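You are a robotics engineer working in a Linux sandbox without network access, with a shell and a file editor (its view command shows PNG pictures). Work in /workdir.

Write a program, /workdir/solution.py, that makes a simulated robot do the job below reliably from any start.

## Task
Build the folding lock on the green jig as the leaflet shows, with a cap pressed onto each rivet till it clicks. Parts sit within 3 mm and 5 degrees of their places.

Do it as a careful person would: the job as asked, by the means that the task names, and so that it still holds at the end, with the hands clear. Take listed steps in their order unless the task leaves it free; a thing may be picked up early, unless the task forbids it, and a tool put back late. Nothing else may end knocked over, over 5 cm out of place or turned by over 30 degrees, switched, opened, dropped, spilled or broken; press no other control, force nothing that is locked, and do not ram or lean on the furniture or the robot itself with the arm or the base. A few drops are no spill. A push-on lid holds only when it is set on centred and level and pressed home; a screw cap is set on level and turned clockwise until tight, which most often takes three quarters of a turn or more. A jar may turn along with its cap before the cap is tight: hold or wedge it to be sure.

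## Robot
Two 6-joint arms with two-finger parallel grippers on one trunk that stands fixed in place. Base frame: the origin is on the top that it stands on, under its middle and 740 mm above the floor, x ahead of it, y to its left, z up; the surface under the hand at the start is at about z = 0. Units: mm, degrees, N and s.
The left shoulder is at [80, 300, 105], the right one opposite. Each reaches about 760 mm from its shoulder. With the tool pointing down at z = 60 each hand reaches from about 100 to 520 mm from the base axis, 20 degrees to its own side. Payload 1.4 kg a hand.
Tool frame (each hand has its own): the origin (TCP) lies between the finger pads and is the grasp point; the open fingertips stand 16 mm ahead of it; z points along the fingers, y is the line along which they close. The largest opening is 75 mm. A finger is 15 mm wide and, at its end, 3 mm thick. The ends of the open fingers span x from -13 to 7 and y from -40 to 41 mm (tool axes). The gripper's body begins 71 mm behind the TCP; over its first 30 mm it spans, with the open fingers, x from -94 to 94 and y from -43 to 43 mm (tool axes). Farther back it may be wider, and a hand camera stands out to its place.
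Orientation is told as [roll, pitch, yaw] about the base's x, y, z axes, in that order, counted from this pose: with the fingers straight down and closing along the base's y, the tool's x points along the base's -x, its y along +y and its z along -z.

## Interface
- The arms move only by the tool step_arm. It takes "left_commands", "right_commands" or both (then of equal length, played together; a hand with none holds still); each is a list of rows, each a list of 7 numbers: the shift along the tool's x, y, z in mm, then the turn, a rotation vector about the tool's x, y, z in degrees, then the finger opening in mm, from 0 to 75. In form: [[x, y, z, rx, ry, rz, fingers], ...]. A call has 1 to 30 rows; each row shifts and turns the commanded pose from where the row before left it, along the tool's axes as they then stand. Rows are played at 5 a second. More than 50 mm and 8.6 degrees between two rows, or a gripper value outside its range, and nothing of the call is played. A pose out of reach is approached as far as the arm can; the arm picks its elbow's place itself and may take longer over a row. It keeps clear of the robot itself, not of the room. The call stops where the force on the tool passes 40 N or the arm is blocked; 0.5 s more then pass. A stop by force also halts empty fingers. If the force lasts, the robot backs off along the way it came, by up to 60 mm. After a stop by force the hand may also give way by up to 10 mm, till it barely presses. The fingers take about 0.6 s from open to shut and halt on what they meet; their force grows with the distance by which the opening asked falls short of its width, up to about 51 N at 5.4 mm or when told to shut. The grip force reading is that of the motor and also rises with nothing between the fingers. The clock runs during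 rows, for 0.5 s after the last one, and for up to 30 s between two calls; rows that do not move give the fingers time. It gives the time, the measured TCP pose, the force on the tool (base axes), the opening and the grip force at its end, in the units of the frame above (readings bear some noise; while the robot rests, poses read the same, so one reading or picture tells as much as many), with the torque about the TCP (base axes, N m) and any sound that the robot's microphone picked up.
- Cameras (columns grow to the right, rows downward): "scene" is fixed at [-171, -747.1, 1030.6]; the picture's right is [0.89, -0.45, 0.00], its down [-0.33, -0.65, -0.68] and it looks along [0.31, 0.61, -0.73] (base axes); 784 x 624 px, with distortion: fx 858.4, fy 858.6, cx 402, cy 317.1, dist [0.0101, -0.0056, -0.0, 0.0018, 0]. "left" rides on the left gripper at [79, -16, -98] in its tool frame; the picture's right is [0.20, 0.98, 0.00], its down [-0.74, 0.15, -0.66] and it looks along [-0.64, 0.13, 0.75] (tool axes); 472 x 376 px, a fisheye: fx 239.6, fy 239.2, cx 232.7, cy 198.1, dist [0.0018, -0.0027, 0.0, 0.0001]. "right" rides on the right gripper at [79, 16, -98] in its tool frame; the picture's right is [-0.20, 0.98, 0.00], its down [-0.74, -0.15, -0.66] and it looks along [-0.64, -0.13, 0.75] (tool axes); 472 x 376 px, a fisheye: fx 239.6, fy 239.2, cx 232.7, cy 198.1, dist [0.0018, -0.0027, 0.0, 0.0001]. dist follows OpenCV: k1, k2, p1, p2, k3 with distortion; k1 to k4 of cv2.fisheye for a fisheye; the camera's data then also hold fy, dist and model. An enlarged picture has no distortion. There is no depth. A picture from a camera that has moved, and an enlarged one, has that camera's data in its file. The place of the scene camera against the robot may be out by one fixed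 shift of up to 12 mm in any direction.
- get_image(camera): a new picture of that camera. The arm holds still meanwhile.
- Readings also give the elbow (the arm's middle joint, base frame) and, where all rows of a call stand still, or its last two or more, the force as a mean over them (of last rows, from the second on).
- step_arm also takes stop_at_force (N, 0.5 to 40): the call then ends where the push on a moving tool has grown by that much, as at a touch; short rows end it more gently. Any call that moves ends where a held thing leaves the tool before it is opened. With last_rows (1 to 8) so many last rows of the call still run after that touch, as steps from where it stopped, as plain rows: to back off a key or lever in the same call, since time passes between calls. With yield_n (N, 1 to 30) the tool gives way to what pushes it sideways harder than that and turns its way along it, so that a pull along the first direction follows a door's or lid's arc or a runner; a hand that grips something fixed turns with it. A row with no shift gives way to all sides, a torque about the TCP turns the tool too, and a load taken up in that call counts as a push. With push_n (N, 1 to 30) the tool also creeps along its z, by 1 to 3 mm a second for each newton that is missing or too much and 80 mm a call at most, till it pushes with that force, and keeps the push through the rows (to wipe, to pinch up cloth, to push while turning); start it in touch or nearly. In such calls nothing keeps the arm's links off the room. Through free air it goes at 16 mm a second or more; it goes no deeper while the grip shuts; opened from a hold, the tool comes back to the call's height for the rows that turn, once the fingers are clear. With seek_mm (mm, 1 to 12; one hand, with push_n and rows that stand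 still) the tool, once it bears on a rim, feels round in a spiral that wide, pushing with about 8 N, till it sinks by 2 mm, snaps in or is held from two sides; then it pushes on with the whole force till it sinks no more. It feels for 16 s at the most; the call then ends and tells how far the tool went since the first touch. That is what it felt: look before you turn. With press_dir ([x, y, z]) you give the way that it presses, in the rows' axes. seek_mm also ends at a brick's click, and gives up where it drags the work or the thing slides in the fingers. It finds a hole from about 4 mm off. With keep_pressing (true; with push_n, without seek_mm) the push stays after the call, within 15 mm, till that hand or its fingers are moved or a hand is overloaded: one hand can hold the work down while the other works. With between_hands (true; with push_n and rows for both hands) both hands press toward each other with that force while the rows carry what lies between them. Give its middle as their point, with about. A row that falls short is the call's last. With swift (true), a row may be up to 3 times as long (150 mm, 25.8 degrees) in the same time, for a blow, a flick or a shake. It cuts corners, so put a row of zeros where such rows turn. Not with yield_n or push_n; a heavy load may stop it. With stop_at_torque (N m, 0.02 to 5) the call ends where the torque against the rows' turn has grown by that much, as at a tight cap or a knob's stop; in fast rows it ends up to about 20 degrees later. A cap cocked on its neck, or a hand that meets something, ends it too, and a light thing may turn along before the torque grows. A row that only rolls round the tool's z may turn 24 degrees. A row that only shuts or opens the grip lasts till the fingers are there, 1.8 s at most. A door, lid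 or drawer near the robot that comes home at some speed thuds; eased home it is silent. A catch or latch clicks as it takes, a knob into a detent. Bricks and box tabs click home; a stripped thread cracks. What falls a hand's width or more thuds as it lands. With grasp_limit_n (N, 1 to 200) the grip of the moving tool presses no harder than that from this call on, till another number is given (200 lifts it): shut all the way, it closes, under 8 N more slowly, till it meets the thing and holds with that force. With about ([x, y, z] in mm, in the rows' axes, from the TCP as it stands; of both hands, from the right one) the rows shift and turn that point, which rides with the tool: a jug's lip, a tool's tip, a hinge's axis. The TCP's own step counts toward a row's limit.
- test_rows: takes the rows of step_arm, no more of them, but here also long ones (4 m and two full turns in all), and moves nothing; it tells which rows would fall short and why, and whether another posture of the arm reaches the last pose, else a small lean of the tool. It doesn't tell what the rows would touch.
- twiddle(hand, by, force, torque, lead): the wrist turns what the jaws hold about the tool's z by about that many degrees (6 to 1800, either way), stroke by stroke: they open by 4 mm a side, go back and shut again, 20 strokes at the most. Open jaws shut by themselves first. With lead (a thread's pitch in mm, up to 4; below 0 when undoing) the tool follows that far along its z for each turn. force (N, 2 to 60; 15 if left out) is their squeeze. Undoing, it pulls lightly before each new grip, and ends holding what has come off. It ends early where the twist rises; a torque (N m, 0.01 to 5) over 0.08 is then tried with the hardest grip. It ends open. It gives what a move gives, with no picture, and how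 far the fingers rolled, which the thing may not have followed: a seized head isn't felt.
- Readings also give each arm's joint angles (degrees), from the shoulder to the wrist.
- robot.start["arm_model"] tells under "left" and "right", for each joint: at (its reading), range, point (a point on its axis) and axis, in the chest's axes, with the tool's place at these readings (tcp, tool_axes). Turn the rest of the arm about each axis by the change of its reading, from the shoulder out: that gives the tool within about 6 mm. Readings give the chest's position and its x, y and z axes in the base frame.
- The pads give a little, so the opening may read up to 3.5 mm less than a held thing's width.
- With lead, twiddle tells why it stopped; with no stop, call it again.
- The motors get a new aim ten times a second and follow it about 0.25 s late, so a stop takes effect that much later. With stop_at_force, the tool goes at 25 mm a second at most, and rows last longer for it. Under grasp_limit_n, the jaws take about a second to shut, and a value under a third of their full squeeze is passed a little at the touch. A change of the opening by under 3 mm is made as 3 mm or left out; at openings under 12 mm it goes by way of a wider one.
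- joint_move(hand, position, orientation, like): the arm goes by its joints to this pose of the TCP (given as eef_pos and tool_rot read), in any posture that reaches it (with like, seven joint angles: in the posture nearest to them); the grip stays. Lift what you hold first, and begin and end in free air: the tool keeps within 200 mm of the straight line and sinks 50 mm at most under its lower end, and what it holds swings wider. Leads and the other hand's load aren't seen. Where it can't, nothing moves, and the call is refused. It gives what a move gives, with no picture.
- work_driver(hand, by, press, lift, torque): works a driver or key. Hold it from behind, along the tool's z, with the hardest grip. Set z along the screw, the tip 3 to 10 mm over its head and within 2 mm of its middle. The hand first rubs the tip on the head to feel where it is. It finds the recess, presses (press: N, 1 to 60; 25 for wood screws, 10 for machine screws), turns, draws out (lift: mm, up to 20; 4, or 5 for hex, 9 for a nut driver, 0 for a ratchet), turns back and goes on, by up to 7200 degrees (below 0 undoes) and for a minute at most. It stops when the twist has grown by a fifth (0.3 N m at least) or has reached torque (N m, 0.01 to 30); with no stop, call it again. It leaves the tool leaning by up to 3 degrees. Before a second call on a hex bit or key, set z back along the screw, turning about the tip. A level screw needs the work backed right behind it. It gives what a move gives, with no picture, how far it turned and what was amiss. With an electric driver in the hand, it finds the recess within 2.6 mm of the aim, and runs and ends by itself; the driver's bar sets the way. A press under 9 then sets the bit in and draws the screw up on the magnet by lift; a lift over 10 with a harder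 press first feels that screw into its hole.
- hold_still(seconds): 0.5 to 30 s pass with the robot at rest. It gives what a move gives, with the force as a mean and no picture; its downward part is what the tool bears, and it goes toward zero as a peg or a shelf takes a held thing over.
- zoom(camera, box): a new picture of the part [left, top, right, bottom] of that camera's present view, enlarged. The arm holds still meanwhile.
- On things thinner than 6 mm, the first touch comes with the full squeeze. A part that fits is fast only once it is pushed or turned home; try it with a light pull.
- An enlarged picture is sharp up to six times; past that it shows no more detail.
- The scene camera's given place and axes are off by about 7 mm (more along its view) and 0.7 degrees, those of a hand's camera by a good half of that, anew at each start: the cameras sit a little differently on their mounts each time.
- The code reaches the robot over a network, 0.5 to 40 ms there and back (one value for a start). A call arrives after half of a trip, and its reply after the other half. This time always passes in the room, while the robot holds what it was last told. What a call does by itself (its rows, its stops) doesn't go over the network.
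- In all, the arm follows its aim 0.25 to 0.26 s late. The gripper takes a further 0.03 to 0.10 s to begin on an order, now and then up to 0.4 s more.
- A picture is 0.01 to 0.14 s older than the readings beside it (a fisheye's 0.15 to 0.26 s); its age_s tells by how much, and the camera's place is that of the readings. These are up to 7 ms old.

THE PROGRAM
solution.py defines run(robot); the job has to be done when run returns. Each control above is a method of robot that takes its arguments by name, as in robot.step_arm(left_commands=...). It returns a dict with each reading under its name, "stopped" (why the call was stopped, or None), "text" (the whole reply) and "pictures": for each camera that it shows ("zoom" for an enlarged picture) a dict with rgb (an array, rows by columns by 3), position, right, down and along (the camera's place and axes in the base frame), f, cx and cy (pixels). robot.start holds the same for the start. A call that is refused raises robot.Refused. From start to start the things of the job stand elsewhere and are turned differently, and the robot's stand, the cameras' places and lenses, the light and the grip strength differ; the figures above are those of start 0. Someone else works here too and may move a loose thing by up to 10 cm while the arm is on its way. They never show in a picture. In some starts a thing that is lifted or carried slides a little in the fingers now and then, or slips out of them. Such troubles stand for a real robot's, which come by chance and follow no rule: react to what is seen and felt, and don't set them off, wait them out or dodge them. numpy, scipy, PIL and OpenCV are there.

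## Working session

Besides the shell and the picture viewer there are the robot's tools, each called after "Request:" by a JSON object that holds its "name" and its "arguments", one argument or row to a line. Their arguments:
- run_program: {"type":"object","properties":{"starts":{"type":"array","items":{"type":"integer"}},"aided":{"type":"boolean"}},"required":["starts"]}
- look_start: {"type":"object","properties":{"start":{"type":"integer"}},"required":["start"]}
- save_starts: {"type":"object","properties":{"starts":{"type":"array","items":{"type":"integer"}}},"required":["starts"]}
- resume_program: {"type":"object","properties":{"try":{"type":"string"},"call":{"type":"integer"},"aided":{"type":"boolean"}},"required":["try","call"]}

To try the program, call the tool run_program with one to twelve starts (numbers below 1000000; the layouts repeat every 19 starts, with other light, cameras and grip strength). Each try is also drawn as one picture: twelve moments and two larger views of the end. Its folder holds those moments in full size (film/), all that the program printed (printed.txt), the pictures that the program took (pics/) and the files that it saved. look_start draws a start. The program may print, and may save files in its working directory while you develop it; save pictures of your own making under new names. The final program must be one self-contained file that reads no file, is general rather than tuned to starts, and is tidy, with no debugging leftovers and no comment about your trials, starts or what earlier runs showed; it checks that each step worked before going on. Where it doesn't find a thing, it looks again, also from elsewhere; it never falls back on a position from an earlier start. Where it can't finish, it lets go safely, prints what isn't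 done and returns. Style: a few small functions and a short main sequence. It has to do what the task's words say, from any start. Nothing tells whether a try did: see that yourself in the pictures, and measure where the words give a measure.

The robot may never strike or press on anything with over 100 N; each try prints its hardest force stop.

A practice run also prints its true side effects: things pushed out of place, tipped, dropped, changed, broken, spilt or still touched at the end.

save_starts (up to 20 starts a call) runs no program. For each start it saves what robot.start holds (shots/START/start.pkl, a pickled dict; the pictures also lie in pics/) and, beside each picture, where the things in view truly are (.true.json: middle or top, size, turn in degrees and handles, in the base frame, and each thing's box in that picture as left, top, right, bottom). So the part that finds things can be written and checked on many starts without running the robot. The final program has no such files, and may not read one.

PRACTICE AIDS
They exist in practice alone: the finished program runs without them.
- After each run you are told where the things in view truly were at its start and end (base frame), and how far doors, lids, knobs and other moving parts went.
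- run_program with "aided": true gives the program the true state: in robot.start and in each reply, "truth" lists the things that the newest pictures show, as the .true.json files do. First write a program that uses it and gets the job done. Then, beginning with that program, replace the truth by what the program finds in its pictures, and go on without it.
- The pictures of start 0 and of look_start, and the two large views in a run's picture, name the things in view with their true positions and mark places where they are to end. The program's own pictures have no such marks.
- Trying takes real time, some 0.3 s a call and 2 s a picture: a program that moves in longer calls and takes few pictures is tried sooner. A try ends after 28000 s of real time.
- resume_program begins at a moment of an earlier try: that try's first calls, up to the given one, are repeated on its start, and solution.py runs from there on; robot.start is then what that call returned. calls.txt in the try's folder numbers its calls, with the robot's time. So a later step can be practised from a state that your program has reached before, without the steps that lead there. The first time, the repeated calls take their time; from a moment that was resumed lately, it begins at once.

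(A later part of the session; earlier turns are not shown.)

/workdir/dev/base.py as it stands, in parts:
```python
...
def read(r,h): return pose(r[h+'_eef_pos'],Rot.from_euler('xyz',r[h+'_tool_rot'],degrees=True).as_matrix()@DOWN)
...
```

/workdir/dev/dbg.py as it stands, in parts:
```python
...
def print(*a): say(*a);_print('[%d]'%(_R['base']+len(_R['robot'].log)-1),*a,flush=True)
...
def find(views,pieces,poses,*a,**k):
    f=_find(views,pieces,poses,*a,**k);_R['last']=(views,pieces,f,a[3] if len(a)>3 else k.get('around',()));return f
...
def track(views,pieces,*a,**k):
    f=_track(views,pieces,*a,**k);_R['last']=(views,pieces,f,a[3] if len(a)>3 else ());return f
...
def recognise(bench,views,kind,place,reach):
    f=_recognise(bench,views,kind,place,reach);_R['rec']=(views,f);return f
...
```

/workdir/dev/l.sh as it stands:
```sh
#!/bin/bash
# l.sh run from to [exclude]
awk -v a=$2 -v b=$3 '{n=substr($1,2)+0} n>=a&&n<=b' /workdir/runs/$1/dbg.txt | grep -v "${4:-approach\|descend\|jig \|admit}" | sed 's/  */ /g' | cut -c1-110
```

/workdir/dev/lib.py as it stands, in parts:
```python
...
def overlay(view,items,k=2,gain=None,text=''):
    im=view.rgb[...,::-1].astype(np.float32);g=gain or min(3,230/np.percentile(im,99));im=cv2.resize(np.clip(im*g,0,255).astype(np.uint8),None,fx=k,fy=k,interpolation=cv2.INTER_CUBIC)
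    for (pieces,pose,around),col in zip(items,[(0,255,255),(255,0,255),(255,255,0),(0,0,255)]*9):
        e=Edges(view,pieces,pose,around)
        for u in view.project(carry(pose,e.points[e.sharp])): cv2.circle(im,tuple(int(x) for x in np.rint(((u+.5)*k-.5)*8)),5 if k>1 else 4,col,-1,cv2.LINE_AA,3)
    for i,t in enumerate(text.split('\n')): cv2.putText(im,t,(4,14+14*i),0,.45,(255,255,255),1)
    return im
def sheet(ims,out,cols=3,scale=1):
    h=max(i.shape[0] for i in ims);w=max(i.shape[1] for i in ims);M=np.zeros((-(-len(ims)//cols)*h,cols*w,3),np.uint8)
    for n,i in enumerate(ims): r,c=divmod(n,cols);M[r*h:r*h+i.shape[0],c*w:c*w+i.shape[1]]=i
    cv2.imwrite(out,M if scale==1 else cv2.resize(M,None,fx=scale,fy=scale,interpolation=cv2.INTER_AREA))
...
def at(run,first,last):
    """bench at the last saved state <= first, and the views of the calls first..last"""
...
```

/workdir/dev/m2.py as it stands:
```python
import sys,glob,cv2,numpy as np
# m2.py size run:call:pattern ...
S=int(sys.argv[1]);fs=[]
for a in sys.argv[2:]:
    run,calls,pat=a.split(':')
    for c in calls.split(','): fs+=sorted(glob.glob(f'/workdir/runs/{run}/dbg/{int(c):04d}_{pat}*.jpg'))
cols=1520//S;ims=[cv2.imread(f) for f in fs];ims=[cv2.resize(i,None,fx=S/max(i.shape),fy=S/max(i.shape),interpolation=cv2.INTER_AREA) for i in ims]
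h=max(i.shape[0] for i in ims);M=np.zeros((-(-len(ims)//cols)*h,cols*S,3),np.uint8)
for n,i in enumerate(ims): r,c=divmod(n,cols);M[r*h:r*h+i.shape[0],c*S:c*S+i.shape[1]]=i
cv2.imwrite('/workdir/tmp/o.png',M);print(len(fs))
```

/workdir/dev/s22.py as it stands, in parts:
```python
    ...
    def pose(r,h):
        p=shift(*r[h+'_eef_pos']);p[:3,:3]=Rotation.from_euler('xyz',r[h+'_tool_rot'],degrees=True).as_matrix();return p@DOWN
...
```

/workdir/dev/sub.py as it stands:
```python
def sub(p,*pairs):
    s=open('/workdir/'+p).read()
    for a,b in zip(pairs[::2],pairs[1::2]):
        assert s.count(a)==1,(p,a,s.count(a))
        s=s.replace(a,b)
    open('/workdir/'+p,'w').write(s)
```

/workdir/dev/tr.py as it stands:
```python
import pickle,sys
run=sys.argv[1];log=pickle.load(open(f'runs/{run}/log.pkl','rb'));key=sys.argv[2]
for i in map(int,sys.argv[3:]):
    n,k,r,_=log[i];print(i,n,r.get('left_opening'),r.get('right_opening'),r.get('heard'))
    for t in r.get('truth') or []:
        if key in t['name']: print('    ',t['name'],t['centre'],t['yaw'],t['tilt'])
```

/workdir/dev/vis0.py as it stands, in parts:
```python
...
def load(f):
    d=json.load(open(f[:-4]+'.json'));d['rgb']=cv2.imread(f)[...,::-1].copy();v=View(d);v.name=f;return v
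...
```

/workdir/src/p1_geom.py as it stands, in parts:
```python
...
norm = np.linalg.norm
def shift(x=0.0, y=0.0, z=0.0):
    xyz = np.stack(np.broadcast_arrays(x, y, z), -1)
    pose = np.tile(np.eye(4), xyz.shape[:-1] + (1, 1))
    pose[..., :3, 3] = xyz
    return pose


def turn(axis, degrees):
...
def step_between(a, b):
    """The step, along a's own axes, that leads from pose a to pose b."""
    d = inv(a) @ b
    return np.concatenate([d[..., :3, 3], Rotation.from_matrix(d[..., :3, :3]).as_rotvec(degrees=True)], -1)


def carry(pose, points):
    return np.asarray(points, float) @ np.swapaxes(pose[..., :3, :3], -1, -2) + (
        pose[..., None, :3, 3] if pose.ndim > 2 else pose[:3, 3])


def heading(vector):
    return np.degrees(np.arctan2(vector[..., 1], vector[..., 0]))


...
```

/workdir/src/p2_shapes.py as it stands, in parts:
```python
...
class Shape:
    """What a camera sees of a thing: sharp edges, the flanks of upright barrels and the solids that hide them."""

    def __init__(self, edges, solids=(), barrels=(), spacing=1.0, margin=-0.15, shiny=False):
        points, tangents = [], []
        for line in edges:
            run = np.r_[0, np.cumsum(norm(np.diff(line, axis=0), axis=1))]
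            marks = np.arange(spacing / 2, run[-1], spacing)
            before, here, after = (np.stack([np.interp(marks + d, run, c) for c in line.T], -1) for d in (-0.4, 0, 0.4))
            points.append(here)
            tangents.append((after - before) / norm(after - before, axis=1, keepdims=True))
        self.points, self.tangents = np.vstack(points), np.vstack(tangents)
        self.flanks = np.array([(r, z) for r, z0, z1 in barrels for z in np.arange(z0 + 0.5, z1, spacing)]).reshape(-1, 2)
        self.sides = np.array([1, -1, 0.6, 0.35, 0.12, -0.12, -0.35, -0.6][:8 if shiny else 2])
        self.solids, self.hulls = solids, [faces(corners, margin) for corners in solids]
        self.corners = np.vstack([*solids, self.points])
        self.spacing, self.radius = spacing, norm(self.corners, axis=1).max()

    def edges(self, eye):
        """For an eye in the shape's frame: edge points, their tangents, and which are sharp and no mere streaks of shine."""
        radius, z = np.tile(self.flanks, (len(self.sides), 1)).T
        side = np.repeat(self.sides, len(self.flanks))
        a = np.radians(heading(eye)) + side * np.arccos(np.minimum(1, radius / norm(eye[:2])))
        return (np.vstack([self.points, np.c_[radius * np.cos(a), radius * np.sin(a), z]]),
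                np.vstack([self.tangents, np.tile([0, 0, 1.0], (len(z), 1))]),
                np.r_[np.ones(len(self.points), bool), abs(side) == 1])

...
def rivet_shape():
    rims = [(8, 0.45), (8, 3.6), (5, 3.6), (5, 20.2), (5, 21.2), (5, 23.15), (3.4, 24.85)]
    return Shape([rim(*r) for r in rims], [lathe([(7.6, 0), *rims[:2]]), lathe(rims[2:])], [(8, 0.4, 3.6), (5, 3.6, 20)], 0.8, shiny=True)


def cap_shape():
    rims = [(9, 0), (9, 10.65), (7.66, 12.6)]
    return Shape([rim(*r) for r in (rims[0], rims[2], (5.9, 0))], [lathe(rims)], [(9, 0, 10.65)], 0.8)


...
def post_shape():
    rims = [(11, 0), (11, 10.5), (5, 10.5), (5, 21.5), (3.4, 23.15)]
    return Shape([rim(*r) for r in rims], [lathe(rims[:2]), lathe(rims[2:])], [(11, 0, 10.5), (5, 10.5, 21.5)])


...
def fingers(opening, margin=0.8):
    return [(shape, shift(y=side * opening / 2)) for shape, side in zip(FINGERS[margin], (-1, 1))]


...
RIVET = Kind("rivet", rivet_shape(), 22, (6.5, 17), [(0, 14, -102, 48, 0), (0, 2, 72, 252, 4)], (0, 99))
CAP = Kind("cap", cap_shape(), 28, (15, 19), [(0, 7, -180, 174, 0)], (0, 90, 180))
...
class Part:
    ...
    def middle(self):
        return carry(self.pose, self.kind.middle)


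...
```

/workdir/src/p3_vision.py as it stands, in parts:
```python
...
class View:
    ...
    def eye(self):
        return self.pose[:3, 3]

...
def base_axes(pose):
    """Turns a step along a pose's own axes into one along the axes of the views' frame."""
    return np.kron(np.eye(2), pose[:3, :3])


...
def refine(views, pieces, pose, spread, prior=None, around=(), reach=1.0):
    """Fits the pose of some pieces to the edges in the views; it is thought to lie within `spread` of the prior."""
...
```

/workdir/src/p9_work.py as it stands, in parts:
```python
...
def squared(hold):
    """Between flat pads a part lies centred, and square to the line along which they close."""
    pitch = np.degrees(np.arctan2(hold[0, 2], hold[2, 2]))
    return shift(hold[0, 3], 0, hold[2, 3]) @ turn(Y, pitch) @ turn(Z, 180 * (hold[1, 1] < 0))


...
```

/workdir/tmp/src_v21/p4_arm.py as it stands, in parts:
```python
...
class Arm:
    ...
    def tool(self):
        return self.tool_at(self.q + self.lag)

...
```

```bash
cd /workdir && cp -r src tmp/src_v23 && for s in 66 67 68 69 70 71 72 73 74 75; do echo "== $s"; cat runs/023_start$s/printed.txt | cut -c1-160; done; df -h /workdir | tail -1; du -sh runs
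```

```text
== 66
[165] Trouble: a rivet is no longer where it was
[436] Trouble: there is no rivet within reach
[620] Trouble: stopped in row 7 (left hand): the held thing left the tool; the commanded pose is now the measured one
[621] Trouble: the link is not between the fingers
[1190] All parts are in their places.
[1190] t 1913 real 2706
[1191] VERDICT ok 0
== 67
[261] Trouble: a rivet is no longer where it was
[911] All parts are in their places.
[911] t 1310 real 1953
[912] VERDICT ok 0
== 68
[769] Trouble: no cap came nearer to its place
[836] All parts are in their places.
[836] t 1198 real 1766
[837] VERDICT ok 0
== 69
[247] Trouble: rivet 1 does not go in
[1015] All parts are in their places.
[1015] t 1406 real 2221
[1016] VERDICT ok 0
== 70
[696] Trouble: no cap came nearer to its place
[925] All parts are in their places.
[925] t 1375 real 2174
[926] VERDICT ok 0
== 71
[324] Trouble: there is no rivet within reach
[530] Trouble: stopped in row 7 (left hand): the held thing left the tool; the commanded pose is now the measured one
[531] Trouble: the link is not between the fingers
[711] Trouble: the link is not between the fingers
[877] Trouble: a link is no longer where it was
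[1054] Trouble: stopped in row 2 (right hand): the force on the tool passed its limit at 42 N (the readings are from after the stop); the commanded pose is now 
[1105] Trouble: stopped in row 3 (right hand): the force on the tool passed its limit at 47 N (the readings are from after the stop); the commanded pose is now 
[1116] Trouble: the jig is no longer where it was
[1140] Not done: rivet 3, rivet 4, rivet 5, link 3, link 5, link 2, link 4, link 6, lock head, cap 1, cap 2, cap 3, cap 4, cap 5, cap 6
[1140] t 1871 real 2433
[1141] VERDICT [('link 5', ([-1.0, 80.0, 1.0], 0)), ('link 4', ([-1.0, 40.0, -6.0], 0)), ('link 6', ([-1.0, 120.0, -6.0], 0)), ('lock head', ([96.0, -401.0, -5.
== 72
[768] All parts are in their places.
[768] t 1064 real 1682
[769] VERDICT ok 0
== 73
[425] Trouble: stopped in row 5 (right hand): the held thing left the tool; the commanded pose is now the measured one
[426] Trouble: the link is not between the fingers
[565] Trouble: stopped in row 5 (left hand): the held thing left the tool; the commanded pose is now the measured one
[566] Trouble: the link is not between the fingers
[684] Trouble: stopped in row 5 (right hand): the held thing left the tool; the commanded pose is now the measured one
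[685] Trouble: the link is not between the fingers
[891] Trouble: no link came nearer to its place
[1325] All parts are in their places.
[1325] t 1957 real 2716
[1326] VERDICT ok 0
== 74
[287] Trouble: there is no rivet within reach
[363] Trouble: there is no rivet within reach
[441] Trouble: there is no rivet within reach
[520] Trouble: there is no rivet within reach
[593] Trouble: there is no rivet within reach
[671] Trouble: there is no rivet within reach
[746] Trouble: there is no rivet within reach
[820] Trouble: there is no rivet within reach
[837] Not done: rivet 6, link 1, link 3, link 5, link 2, link 4, link 6, lock head, cap 1, cap 2, cap 3, cap 4, cap 5, cap 6
[837] t 1548 real 1817
[838] VERDICT [('link 1', ([-4.0, 268.0, 0.0], 0)), ('link 3', ([-4.0, 348.0, 0.0], 0)), ('link 5', ([-4.0, 428.0, 0.0], 0)), ('link 2', ([-4.0, 308.0, -7.0], 0
== 75
[799] All parts are in their places.
[799] t 1162 real 1993
[800] VERDICT ok 0
/dev/vda        252G  5.1G   77G   7% /
3.2G	runs
```

```bash
cd /workdir && dev/l.sh 023_start68 600 790 "approach\|descend\|jig \|admit" | head -70
```

```text
[602] hold 0.79 w16.6 [-0.46 -0.06 0.8 -0.01 0.12 -0.01]
[606] hold 0.82 w16.6 [-0.01 0.01 0.02 0. 0.11 -0. ]
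[608] push 3: gap 0.1 [ 0.44 -0.89] [-1.8, -1.2, 2.9] w16.6
[613] seat cap 3 OK 0.85 82 [-0.02 0.1 0.28 0.29 -0.39 -0.01]
[613] fingertips
[619] push 8: gap -0.9 [ 0.55 -2.95] [5.0, 3.5, 8.9] w0.0
[620] push 16: gap -3.4 [ 0.46 -4.16] [0.8, 0.0, 15.0] w0.0
[621] push 24: gap -5.8 [-0.52 -5.27] [0.8, 0.8, 22.1] snap w0.0
[624] pick right cap [ 292.11 -304.98 14.77] tilt 0 ypr [-101. 6. 0.]
[626] examine 0.75 [ 0.01 0.01 0.33 -0.84 0.3 -0.78]
[634] hold 0.84 w16.6 [-0.69 -0.18 1.22 -0.04 -0.26 -0.02]
[634] BUILD right cap 4 ypr [-45. 7. -0.] t=894 real 1301
[637] hold 0.80 w16.6 [ 0.08 0.06 -0.25 0.03 -0.05 0.02]
[641] hold 0.79 w16.6 [-0.06 -0.06 0.21 0.01 0.07 -0. ]
[643] push 3: gap 0.1 [-0.61 -1.02] [-1.3, -2.9, 3.7] w16.6
[644] push 10: gap -0.8 [-0.19 -1.49] [-0.6, -0.4, 11.0] w16.6
[645] push 15: gap -2.0 [-0.49 -1.82] [-0.8, -0.6, 13.5] snap w16.6
[648] pick right cap [ 240.51 -357.47 14.87] tilt 1 ypr [-119. 5. -0.]
[650] examine 0.81 [-0.07 0.36 0.02 -0.24 -0.02 -0.01]
[657] hold 0.83 w16.6 [-0.61 -0.18 1.13 0.03 -0.19 0.01]
[657] BUILD right cap 5 ypr [-75. 7. 0.] t=924 real 1364
[660] hold 0.76 w16.2 [ 0.19 0.01 0.07 0.02 -0.4 0.01]
[663] hold 0.83 w16.2 [ 0.11 -0.01 -0.06 -0.01 0.04 -0.01]
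[665] push 3: gap -0.7 [-0.4 -1.17] [1.9, 0.9, 4.3] w16.2
[666] push 10: gap -1.7 [-0.9 -1.78] [-1.2, -1.2, 8.9] w16.2
[667] push 15: gap -2.6 [-1.19 -1.99] [-0.9, -0.4, 14.7] w16.2
[668] push 20: gap -4.3 [-1.53 -3.03] [-2.6, -1.3, 17.9] snap w16.2
[671] pick right cap [ 390.21 -418.3 6.15] tilt 180 ypr [-74. 0. 0.]
[673] examine 0.71 [-0.83 1.66 -0.63 0.79 0.25 0.75]
[680] hold 0.57 w16.6 [-0.79 -0.02 0.2 0.02 -0.24 0. ]
[680] down right [170. 50. 12.6] tilt 180 ypr [-15. 1. 0.]
[682] hold 0.58 w16.6 [-0.01 0.03 0.01 -0.02 -0.02 0. ]
[687] pick left cap [170. 50. 6.3] tilt 180 ypr [-135. -30. 0.]
[690] examine 0.58 [ 0.32 -0.85 0.48 -0.1 -0.16 -0.39]
[696] hold 0.74 w16.6 [-0.76 0.5 1.4 0.03 0.17 -0.06]
[696] down left [264.54 543.15 9. ] tilt 90 ypr [150. 41. -0.]
[699] hold 0.75 w16.6 [-0.41 0.2 0.54 -0.06 0.09 0.09]
[705] pick left cap [270. 540. 9.] tilt 90 ypr [-30. 36. 0.]
[708] examine 0.73 [ 0.38 4.36 7.45 179.17 0.06 0.56]
[708] pick left cap [267.67 546.27 8.58] tilt 90 ypr [151. 36. -0.]
[711] examine 0.65 [-0.01 1.59 -0.35 -0. 0.17 -0.02]
[717] hold 0.73 w16.6 [-0.84 -0.02 1.33 -0.03 -0.2 0.1 ]
[717] down left [160. 10. 0.] tilt 0 ypr [-120. -36. -0.]
[720] hold 0.77 w16.6 [-0.49 0.04 0.53 0.02 -0.53 -0.06]
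[728] pick right cap [160. 10. 6.3] tilt 0 ypr [-15. 6. 0.]
[731] examine 0.72 [ 3.43 2.79 12.43 -0.57 179.93 0.04]
[731] pick left cap [163.44 12.8 6.13] tilt 180 ypr [-150. -30. 0.]
[734] examine 0.59 [-1.41 0.5 0.32 0.08 0.42 -8.39]
[734] pick left cap [164.8 13.29 5.82] tilt 180 ypr [-126. -30. -0.]
[736] examine 0.57 [ 0.66 -0.79 0.13 -0.18 -0.42 0.17]
[743] hold 0.75 w16.6 [-1.03 0.73 1.36 0.01 0.27 -0.01]
[743] down left [264.54 543.15 9. ] tilt 90 ypr [150. 41. -0.]
[746] hold 0.76 w16.6 [-0.24 -0. 0.38 -0.01 0.05 0.01]
[752] pick left cap [270. 540. 9.] tilt 90 ypr [-30. 36. 0.]
[755] examine 0.71 [ 0.46 1.29 7.28 178.7 -0. 0.89]
[755] pick left cap [265.97 543.65 8.48] tilt 91 ypr [151. 37. 0.]
[758] examine 0.67 [ -0.39 1.24 12.04 -179.27 -0.07 -1.52]
[758] pick left cap [265.82 542.23 8.77] tilt 90 ypr [-29. 36. -0.]
[761] examine 0.71 [ 0.38 1.43 -1.4 -0.97 0.21 -0.02]
[769] hold 0.85 w16.6 [-0.95 0.16 0.16 -0.04 1.28 0.17]
[769] Trouble: no cap came nearer to its place
[770] down left [150. -10. 0.] tilt 0 ypr [-105. -38. -0.]
[772] hold 0.80 w16.6 [-0.02 -0.01 0.14 0.04 0.83 -0.19]
[777] pick right cap [150. -10. 6.3] tilt 0 ypr [75. 6. 0.]
[780] examine 0.89 [ 1.52 4.07 -0.92 0.55 -0.23 -0.63]
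[787] hold 0.76 w16.6 [-0.97 -0.19 0.65 0.02 -0.25 0.01]
[787] BUILD right cap 6 ypr [15. 7. 0.] t=1159 real 1667
[790] hold 0.77 w16.6 [ 0.18 0.07 -0.41 0.02 -0.19 0.01]
```

```bash
cd /workdir && python3 dev/m2.py 300 023_start68:690,696,699,708,711,717,720,731,743,755,758,761,769,772,780:"" && python3 dev/tr.py 023_start68 cap 699 708 711 717 731 755 758 761 780 | grep -v "\[4[0-9][0-9]\|\[3[0-9][0-9]"
```

```text
15
699 zoom None None None
708 zoom None None None
711 zoom None None None
717 zoom None None None
731 zoom None None None
755 zoom None None None
758 zoom None None None
761 zoom None None None
780 zoom None None None
```

View /workdir/tmp/o.png

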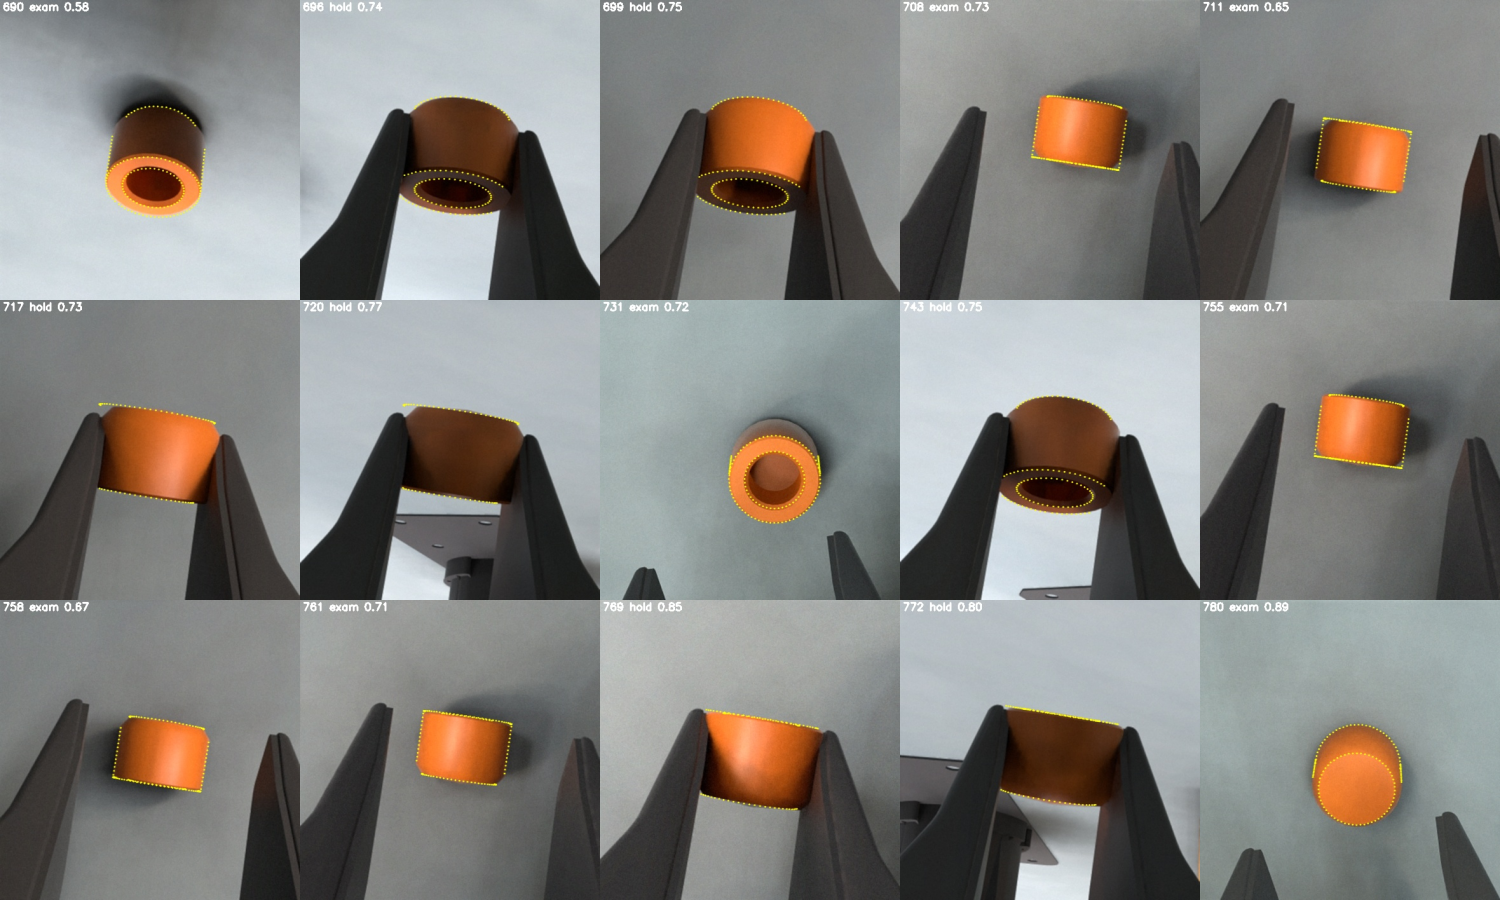

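```bash
cd /workdir && dev/l.sh 023_start70 590 720 "approach\|descend\|jig \|admit\|push" | tail -42; echo; dev/l.sh 023_start73 780 930 "approach\|descend\|jig \|admit\|push" | head -60
```

```text
[623] hold 0.84 w16.6 [-0.09 -0.02 0.07 0. -0.17 -0. ]
[629] hold 0.87 w16.6 [-0.07 0. 0.1 -0. 0.12 0. ]
[636] seat cap 3 OK 0.86 83 [-0.26 0.86 0.36 0.55 0.2 -0.01]
[636] fingertips
[645] pick left cap [ 372.2 -132.4 6.25] tilt 180 ypr [-91. -30. 0.]
[648] examine 0.57 [0.75 1.71 0.17 0.44 0.18 3.33]
[654] hold 0.75 w16.8 [-0.94 0.58 1.22 -0.02 0.53 0.03]
[654] down left [230. 263.7 9. ] tilt 90 ypr [-90. 42. 0.]
[656] hold 0.62 w16.8 [-0.24 -0.04 0.41 0.01 0.37 -0.01]
[663] pick left cap [230. 270. 9.] tilt 90 ypr [-90. -36. 0.]
[665] examine 0.56 [-2.75 2.45 14.56 -1.44 88.77 -1.09]
[665] pick left cap [227.53 278.39 5.45] tilt 179 ypr [-89. 37. -0.]
[667] examine 0.60 [-0.22 -0.49 -0.99 0.97 0.89 3.11]
[672] hold 0.61 w16.3 [-1.11 0.81 1.55 -0.06 0.15 -0.12]
[672] down left [230. 276.3 9. ] tilt 90 ypr [-90. -35. 0.]
[674] hold 0.49 w16.3 [-0.56 0.09 0.77 0.01 -0.12 0.01]
[678] pick left cap [230. 270. 9.] tilt 90 ypr [-90. 36. 0.]
[680] examine 0.59 [ 0.29 -1.22 8.19 178.08 -0.09 -0.91]
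[680] pick left cap [228.57 274.4 8.77] tilt 89 ypr [-88. -35. -0.]
[682] examine 0.54 [ 0.46 -0.17 12.24 -179.84 0.06 0.58]
[682] pick left cap [228.74 274.05 8.34] tilt 90 ypr [-88. 36. -0.]
[684] examine 0.57 [ -0.59 -0.01 12.3 179.84 0.01 0.14]
[684] pick left cap [228.7 274.35 8.93] tilt 90 ypr [-88. -36. -0.]
[686] examine 0.53 [ 0.8 0.39 12.33 -179.86 0.04 -0.34]
[686] pick left cap [228.31 274.06 8.1 ] tilt 90 ypr [-88. 36. 0.]
[688] examine 0.58 [ -0.84 0.67 12.27 179.94 -0. 0.36]
[688] pick left cap [228.96 274.41 8.92] tilt 90 ypr [-88. -36. 0.]
[690] examine 0.53 [ 0.68 0.55 12.3 -179.84 -0.13 -0.14]
[690] pick left cap [228.4 274.09 8.23] tilt 90 ypr [-88. 36. -0.]
[692] examine 0.66 [ 1.63 0.4 -0.61 -0.11 1.97 8.35]
[692] pick left cap [228.81 274.72 6.38] tilt 92 ypr [-93. 38. -7.]
[694] examine 0.60 [ -2.55 0.48 13.29 179.47 -13.03 2.93]
[694] pick left cap [228.95 273.95 8.74] tilt 90 ypr [-88. -36. -0.]
[696] examine 0.51 [ 0.65 0.51 12.68 -179.73 0.03 0.2 ]
[696] Trouble: no cap came nearer to its place
[698] pick right cap [228.41 274.01 8.11] tilt 90 ypr [ 92. -42. 0.]
[701] examine 0.79 [ 0.28 -0.43 1.1 -0. -0.92 0.1 ]
[707] hold 0.94 w16.6 [-0.76 0.13 1.06 0.02 -0.7 0.05]
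[707] down right [210. 200. 0.] tilt 0 ypr [-45. 29. 0.]
[709] hold 0.96 w16.6 [-0.09 -0.02 0.11 0.01 -0.05 0.02]
[715] pick left cap [210. 200. 6.3] tilt 0 ypr [-150. -0. 0.]
[718] examine 0.77 [ 0.55 -2.15 -0.3 -0.32 0.71 2.58]

[782] examine 0.90 [-0.08 -0.69 2.07 -0.77 0.7 -0.3 ]
[788] hold 0.85 w23.1 [-0.87 0.25 1.36 0.22 -0.55 -0.37]
[788] down right [ 120. -500. 0.] tilt 0 ypr [-0. 0. 0.]
[790] hold 0.84 w23.1 [-0. -0.06 -0.01 -0.07 0.12 0.03]
[795] pick right link [ 120. -500. 3.5] tilt 0 ypr [-0. 24. 0.]
[797] examine 0.85 [ 0.54 0.55 1.19 -0.91 2.09 -0.49]
[805] hold 0.91 w23.4 [-0.82 0.17 0.52 0.17 -0.18 -0.14]
[805] down right [130. -90. 0.] tilt 0 ypr [-30. 22. 0.]
[807] hold 0.84 w23.4 [-0. 0.07 -0.14 -0.08 0.11 -0.03]
[811] pick right link [130. -90. 3.5] tilt 0 ypr [-30. 24. 0.]
[813] examine 0.68 [-2.6 -1.64 0.41 -0.29 2.36 -0.18]
[819] hold 0.83 w23.1 [-0.74 0.29 0.33 0.08 -0.31 -0.2 ]
[819] down right [ 150. -150. 0.] tilt 0 ypr [-60. 22. -0.]
[821] hold 0.72 w23.1 [-0.02 -0.14 0.45 -0.01 -0.21 -0.01]
[827] pick right link [ 150. -150. 3.5] tilt 0 ypr [-60. 24. 0.]
[829] examine 0.69 [-2.66 -0.31 -0.03 -0.5 -0.43 -0.26]
[836] hold 0.71 w23.4 [-2.03 0.21 -0.53 -0. 1.99 0.18]
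[836] down right [ 150. -150. 0.] tilt 0 ypr [-60. 23. 0.]
[838] hold 0.73 w23.4 [ 0.02 -0.04 0.01 -0.02 0.09 0.02]
[844] pick right link [ 150. -150. 3.5] tilt 0 ypr [-60. -0. 0.]
[846] examine 0.60 [-4. 0.57 1.18 -0.32 0.98 0.23]
[852] hold 0.71 w23.1 [-0.25 -0.45 3.95 0.07 -2.34 -0.54]
[852] down right [ 120. -500. 0.] tilt 0 ypr [-91. 1. 0.]
[854] hold 0.83 w23.1 [ 0.46 0.59 -2.18 0.13 1.65 0.4 ]
[861] pick right link [ 120. -500. 3.5] tilt 0 ypr [-90. -0. 0.]
[863] examine 0.86 [-0.62 0.83 1.36 -1.36 0.81 -0.55]
[868] hold 0.81 w23.4 [-0.75 0.18 1.34 0.17 -0.77 -0.45]
[868] down right [ 150. -140. 0.] tilt 0 ypr [120. -0. 0.]
[871] hold 0.84 w23.4 [-0.03 -0.05 0.12 0.07 -0.06 -0. ]
[875] pick right link [ 150. -140. 3.5] tilt 0 ypr [-60. 12. 0.]
[878] examine 0.71 [ 0.07 -1.27 0.18 0.17 -0.51 -0.64]
[884] hold 0.65 w23.4 [-0.13 0.35 -0.12 0.1 0.63 -0.3 ]
[884] down right [ 130. -120. 0.] tilt 0 ypr [-60. 11. 0.]
[886] hold 0.64 w23.4 [-0. -0.01 -0.08 -0. 0.11 0.03]
[891] Trouble: no link came nearer to its place
[893] pick left link [501.66 282.74 21.65] tilt 2 ypr [90. -6. -2.]
[896] examine 0.72 [ 1.35 -0.27 -2.68 2.88 -1.47 -0.29]
[905] hold 0.72 w23.4 [ 0.92 0.47 -1.73 -0.08 1.06 -0.2 ]
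[905] down left [150. 160. 0.] tilt 0 ypr [-120. -6. -0.]
[908] hold 0.80 w23.4 [ 0.09 -0.01 -0.31 -0.27 0.12 -0.02]
[912] pick left link [150. 160. 3.5] tilt 0 ypr [-120. -0. 0.]
[914] examine 0.79 [-0.57 1.03 0.67 0.87 0.8 0.66]
[919] hold 0.86 w23.4 [-0.56 0.42 0.98 -0.24 -0.61 -0.07]
[919] down left [180. 50. 0.] tilt 0 ypr [-90. -0. -0.]
[921] hold 0.83 w23.4 [-0. -0.06 -0.02 0.03 0.04 0.02]
[928] pick right link [180. 50. 3.5] tilt 0 ypr [90. -0. 0.]
```

```bash
cd /workdir && cat dev/sub.py && python3 - <<'E'
exec(open('dev/sub.py').read())
sub('src/p2_shapes.py',
'the flanks of upright barrels and','the flanks of upright barrels or cones and',
'''        self.flanks = np.array([(r, z) for r, z0, z1 in barrels for z in np.arange(z0 + 0.5, z1, spacing)]).reshape(-1, 2)
''','''        self.flanks = np.array([(np.interp(z, (z0, z1), (r0, r1)), z, (r1 - r0) / (z1 - z0))
                                for (r0, z0), (r1, z1) in barrels for z in np.arange(z0 + 0.4, z1, spacing / np.hypot(1, (r1 - r0) / (z1 - z0)))]).reshape(-1, 3)
''',
'''        radius, z = np.tile(self.flanks, (len(self.sides), 1)).T
        side = np.repeat(self.sides, len(self.flanks))
        a = np.radians(heading(eye)) + side * np.arccos(np.minimum(1, radius / norm(eye[:2])))
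        return (np.vstack([self.points, np.c_[radius * np.cos(a), radius * np.sin(a), z]]),
                np.vstack([self.tangents, np.tile([0, 0, 1.0], (len(z), 1))]),
''','''        flanks = self.flanks[abs(self.flanks[:, 0] + self.flanks[:, 2] * (eye[2] - self.flanks[:, 1])) < norm(eye[:2])]
        radius, z, slope = np.tile(flanks, (len(self.sides), 1)).T
        side = np.repeat(self.sides, len(flanks))
        a = np.radians(heading(eye)) + side * np.arccos((radius + slope * (eye[2] - z)) / norm(eye[:2]))
        return (np.vstack([self.points, np.c_[radius * np.cos(a), radius * np.sin(a), z]]),
                np.vstack([self.tangents, np.c_[slope * np.cos(a), slope * np.sin(a), np.ones(len(z))] / np.hypot(1, slope)[:, None]]),
''',
'[(8, 0.4, 3.6), (5, 3.6, 20)]','[rims[:2], rims[2:4]]',
'[(9, 0, 10.65)], 0.8)','[rims[:2], rims[1:]], 0.8)',
'[(11, 0, 10.5), (5, 10.5, 21.5)]','[rims[:2], rims[2:4]]')
E
cat > dev/c1.py <<'E'
exec(open('dev/lib.py').read())
ims=[]
for run,calls in (('023_start68',[708,711,755,758,761]),('023_start70',[680,682,684,686,688,690,692,694,696,701])):
    for c in calls:
        b,vs=at(run,c,c);v=vs[-1];part=min([p for p in b.loose if p.kind is CAP],key=lambda p:norm(p.middle-v.tool[:3,3]))
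        place=shift(*part.middle[:2])@turn(Z,heading(part.pose[:3,1])-90)
        f=recognise(b,[v],CAP,place,12);m=shift(*CAP.middle)
        ax=np.cross(f.pose[:3,2],[0,0,1]);mid=carry(f.pose,CAP.middle)
        fl=shift(*mid)@turn(Z,180)@shift(*-mid)@f.pose
        g=find([v],CAP.pieces,[fl],[1.3,1.3,0,0,0,0],1.3,[4,4,.7,1,1,8])
        print(run,c,'%.2f %.0f | flipped %.2f %.0f'%(f.match,f.length,g.match,g.length),f.pose[:3,2],[t['centre'] for t in v.truth or [] if 'cap' in t['name']][:1])
        ims.append(cv2.resize(overlay(v,[(CAP.pieces,f.pose,())],1,text='%d %.2f %.2f'%(c,f.match,g.match)),(300,300),interpolation=cv2.INTER_AREA))
sheet(ims,'tmp/o.png',5)
E
export OMP_NUM_THREADS=1 OPENBLAS_NUM_THREADS=1; python3 dev/c1.py
```

```text
def sub(p,*pairs):
    s=open('/workdir/'+p).read()
    for a,b in zip(pairs[::2],pairs[1::2]):
        assert s.count(a)==1,(p,a,s.count(a))
        s=s.replace(a,b)
    open('/workdir/'+p,'w').write(s)
023_start68 708 0.67 63 | flipped 0.69 63 [-0.87  0.49 -0.01] [[365.0, 87.0, 39.0]]
023_start68 711 0.65 62 | flipped 0.57 63 [ 0.87 -0.5  -0.01] [[365.0, 87.0, 39.0]]
023_start68 755 0.69 62 | flipped 0.66 63 [ 0.87 -0.49 -0.01] [[365.0, 87.0, 39.0]]
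023_start68 758 0.71 61 | flipped 0.57 63 [ 0.87 -0.49 -0.01] [[365.0, 87.0, 39.0]]
023_start68 761 0.73 63 | flipped 0.67 62 [ 0.88 -0.48 -0.01] [[365.0, 87.0, 39.0]]
023_start70 680 0.57 62 | flipped 0.50 63 [-0.03  1.    0.01] [[330.0, 52.0, 39.0]]
023_start70 682 0.54 107 | flipped 0.50 94 [ 0.03 -1.   -0.  ] [[330.0, 52.0, 39.0]]
023_start70 684 0.68 64 | flipped 0.54 63 [ 0.03 -1.   -0.04] [[330.0, 52.0, 39.0]]
023_start70 686 0.53 105 | flipped 0.48 94 [ 0.03 -1.   -0.01] [[330.0, 52.0, 39.0]]
023_start70 688 0.67 64 | flipped 0.57 64 [ 0.03 -1.   -0.04] [[330.0, 52.0, 39.0]]
023_start70 690 0.54 106 | flipped 0.48 93 [ 0.03 -1.   -0.01] [[330.0, 52.0, 39.0]]
023_start70 692 0.67 63 | flipped 0.54 63 [ 0.03 -1.   -0.04] [[330.0, 52.0, 39.0]]
023_start70 694 0.57 62 | flipped 0.51 62 [-0.03  1.    0.01] [[330.0, 52.0, 39.0]]
023_start70 696 0.51 106 | flipped 0.48 94 [ 0.03 -1.   -0.  ] [[330.0, 52.0, 39.0]]
023_start70 701 0.79 87 | flipped 0.37 98 [ 0.03 -1.    0.01] [[330.0, 52.0, 39.0]]
```

View /workdir/tmp/o.png

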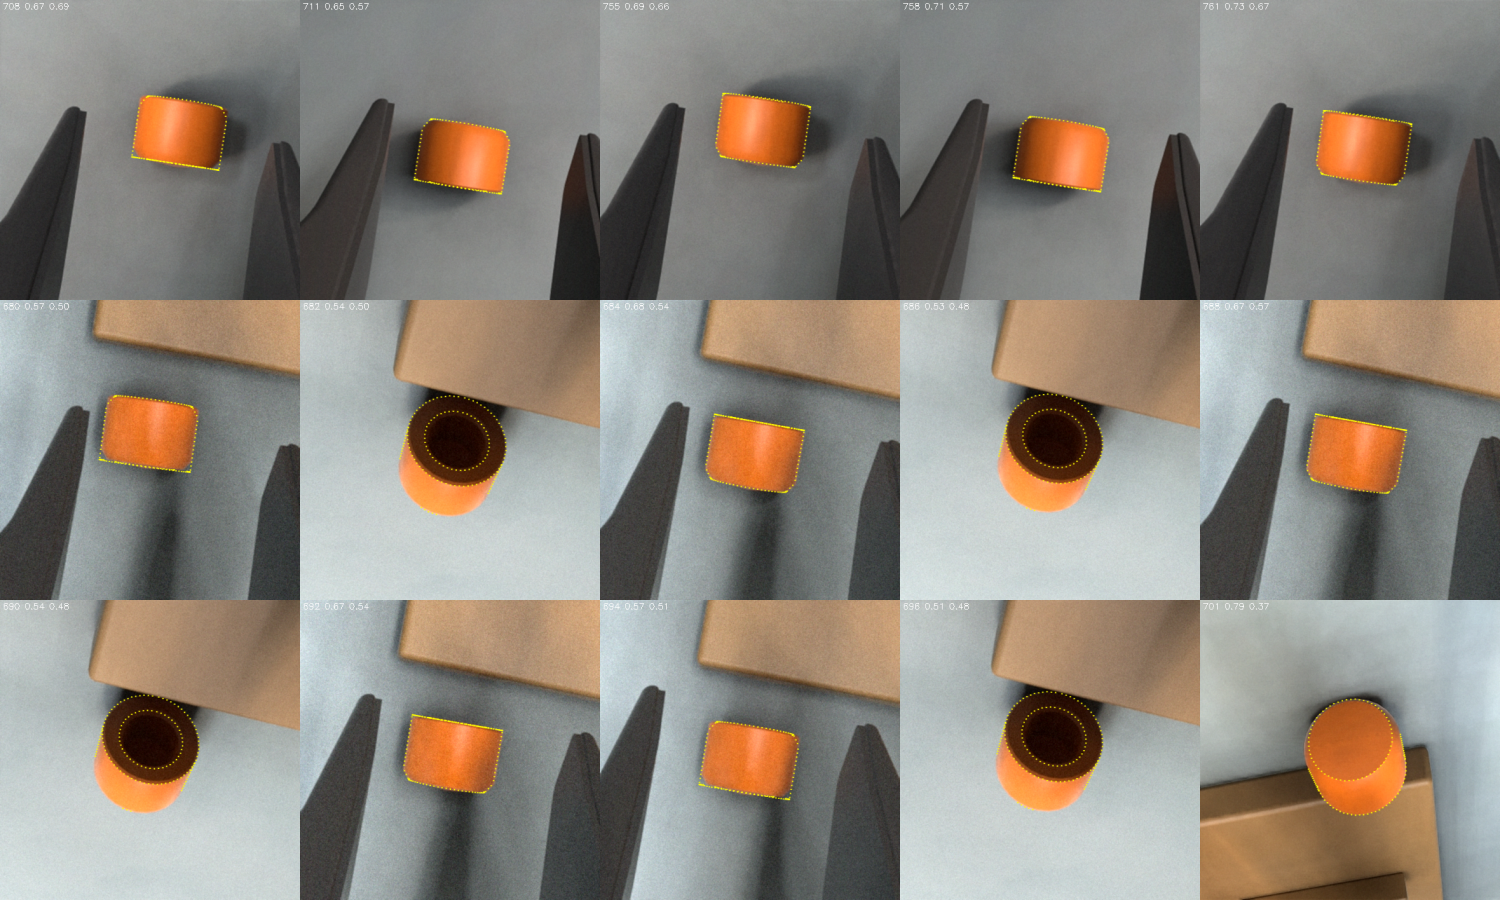

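```bash
cd /workdir && dev/l.sh 023_start69 130 200 "admit" | head -48; python3 dev/m2.py 380 023_start69:141,143,148,151,154,161:"hold" 023_start69:143,142,141,140:exam 023_start69:154,161:jigz;  python3 dev/tr.py 023_start69 steel 154 161 | head -16
```

```text
[132] scan missing [0, 0, 0, 0] real 349
[132] pick left rivet [ 248.08 -174.92 21.66] tilt 0 ypr [43. 24. 0.]
[134] examine 0.55 [ 0.83 0.7 0.51 -0.04 -0.08 -1.8 ]
[138] approach x4 [-0.36 0.36 -0.66 0.09 -0.09 0.01]
[141] descend x3 [0.11 0.12 0.18]
[144] hold 0.57 w8.5 [ 1.25 0.39 -0.25 0.01 -0.17 0.01]
[144] BUILD left rivet 1 ypr [-135. 24. 0.] t=289 real 374
[148] hold 0.51 w8.5 [-2.74 -0.04 -0.96 0.08 -6.55 0.12]
[148] jig 0.67 1111 at tool [ 0.13 -0.75 0.22] [ 0.54 0.31 -0.05]
[152] approach x4 [-0.65 -0.06 -1.27 0.12 0.12 -0.11]
[154] hold 0.51 w8.5 [-0.58 -0.05 -0.61 -0.01 -1.99 -0.02]
[154] jig 0.73 835 at tool [-0.44 0.26 0.07] [ 0.24 -0.15 0.07]
[156] push 3: gap 3.2 [ 0.49 -0.75] [-0.4, 1.8, 3.6] w8.5
[161] approach x4 [-0.82 -0.06 -1.5 0.04 0.05 0.03]
[163] hold 0.61 w8.5 [ 0.32 -0.04 -0.51 -0.03 -0.21 -0.06]
[163] jig 0.74 810 at tool [ 0.06 -0.01 -0.51] [-0.05 -0.03 -0.04]
[165] push 3: gap 4.4 [ 0.02 -1.12] [-1.4, 0.0, 3.5] w8.5
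[170] approach x4 [-0.35 -0.19 -0.63 -0.11 -0.03 -0.07]
[172] hold 0.57 w8.5 [ 0.24 -0.05 -0.35 -0.01 -0.12 -0.01]
[172] jig 0.73 820 at tool [ 0.01 -0.13 0.15] [ 0.01 -0.03 0.06]
[174] push 3: gap 4.1 [-0.14 1.35] [0.8, -0.1, 4.7] w8.5
[177] approach x2 [ 0.05 0.3 -0.58 0.08 0.03 -0.15]
[179] hold 0.55 w8.5 [ 0.1 -0.03 -0.21 0.01 -0.12 0.01]
[179] jig 0.73 825 at tool [-0.29 0.15 0.07] [-0.08 -0.02 0.02]
[181] push 3: gap 4.0 [-0.26 -0.19] [-1.1, 0.1, 5.7] w8.5
[184] approach x2 [-0.22 -0.1 -0.54 0.04 -0.22 -0.22]
[186] hold 0.58 w8.5 [ 0.13 -0.04 -0.19 0. -0.05 0.01]
[186] jig 0.76 815 at tool [ 0.21 0.14 -0.06] [ 0.07 0.04 -0.07]
[188] push 3: gap 4.3 [0.7 0.88] [0.5, -0.4, 4.0] w8.5
[193] approach x4 [ 0.43 0.38 -0.4 -0.1 -0.15 0.17]
[195] hold 0.58 w8.5 [-0.16 0.04 0.24 -0. 0.03 -0. ]
[195] jig 0.75 814 at tool [-0.08 -0.11 -0.08] [-0.1 0.03 0.08]
[197] push 3: gap 4.2 [-1.2 0.72] [-2.6, 0.5, 5.2] w8.5
3
154 zoom None None None
     steel rivet [416.0, 138.0, 30.0] 126.0 7
     steel rivet [366.0, -357.0, 22.0] 179.0 0
     steel rivet [240.0, -318.0, 22.0] -93.0 0
     steel rivet [307.0, -254.0, 22.0] -7.0 0
     steel rivet [369.0, -232.0, 22.0] -66.0 0
     steel rivet [335.0, -169.0, 22.0] -58.0 0
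161 step_arm 8.5 75.0 None
     steel rivet [415.0, 138.0, 30.0] 126.0 10
     steel rivet [366.0, -357.0, 22.0] 179.0 0
     steel rivet [240.0, -318.0, 22.0] -93.0 0
     steel rivet [307.0, -254.0, 22.0] -7.0 0
     steel rivet [369.0, -232.0, 22.0] -66.0 0
     steel rivet [335.0, -169.0, 22.0] -58.0 0
```

View /workdir/tmp/o.png

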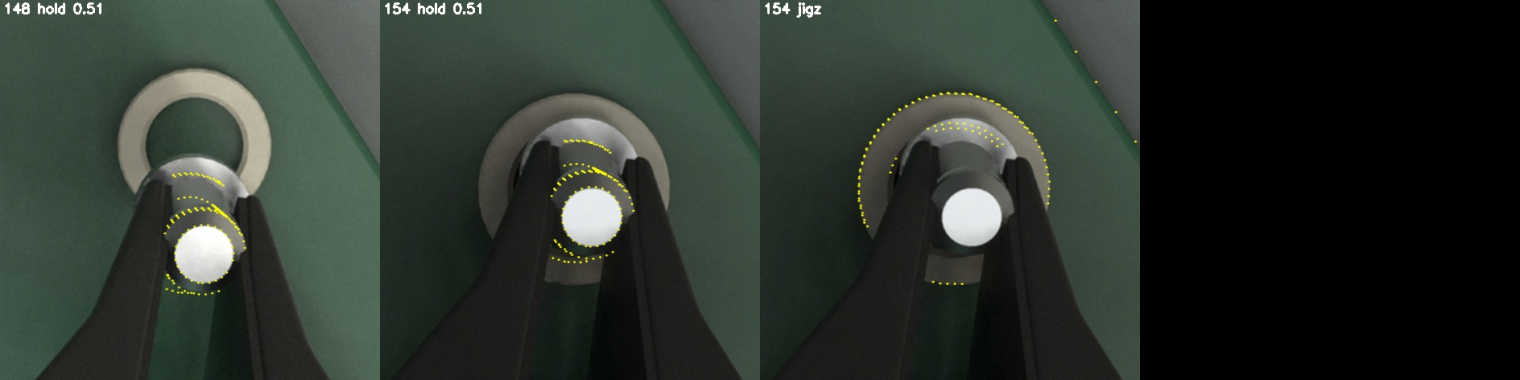

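```bash
cd /workdir && cat > dev/c2.py <<'E'
exec(open('dev/lib.py').read())
b,vs=at('023_start69',144,200);arm=b.holder;h0=arm.load.pose.copy();ims=[]
S=[1.5,.4,1.5,.3,2,.5]
for v in [v for v in vs if v.zoomed][:6]:
    v=copy(v);v.pose,v.solids=arm.camera,fingers(v.opening);p=squared(h0)
    a=refine([v],RIVET.pieces,p,S);f=refine([v],RIVET.pieces,a.pose,S,p,(),.5);t=track([v],RIVET.pieces,p,[7,0,7,0,18,0],S)
    z=refine([v],RIVET.pieces,h0,[.01]*6,reach=.3)
    print(v.i,'fixed %.2f'%z.match,'local %.2f %.0f'%(f.match,f.length),step_between(h0,f.pose)@base_axes(h0).T,'track %.2f %.0f'%(t.match,t.length),step_between(h0,t.pose)@base_axes(h0).T)
    ims.append(cv2.resize(overlay(v,[(RIVET.pieces,f.pose,()),(RIVET.pieces,t.pose,())],1,text=str(v.i)),(500,500),interpolation=cv2.INTER_AREA))
sheet(ims[:3],'tmp/o.png',3)
E
export OMP_NUM_THREADS=1 OPENBLAS_NUM_THREADS=1; python3 dev/c2.py
```

```text
144 fixed 0.55 local 0.56 79 [ 0.16 -0.03 -0.26 -0.01 -0.07 -0.01] track 0.56 79 [ 0.16 -0.03 -0.26 -0.01 -0.07 -0.01]
148 fixed 0.37 local 0.37 76 [-0.2  -0.03  0.26  0.04  0.05  0.05] track 0.50 61 [-2.74 -0.04 -0.96  0.08 -6.55  0.12]
154 fixed 0.39 local 0.39 77 [-0.12 -0.05  0.15  0.02 -0.01  0.01] track 0.50 62 [-3.26 -0.1  -1.67  0.06 -8.58  0.09]
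163 fixed 0.39 local 0.41 78 [-0.11 -0.06  0.2   0.04  0.04  0.06] track 0.62 62 [-3.41 -0.06 -1.47  0.05 -8.62  0.07]
172 fixed 0.41 local 0.42 78 [-0.03 -0.08  0.05  0.04 -0.02  0.05] track 0.56 62 [-3.31 -0.08 -1.57  0.06 -8.61  0.09]
179 fixed 0.39 local 0.40 77 [-0.06 -0.08  0.05  0.04 -0.06  0.05] track 0.57 62 [-3.28 -0.08 -1.67  0.04 -8.73  0.07]
```

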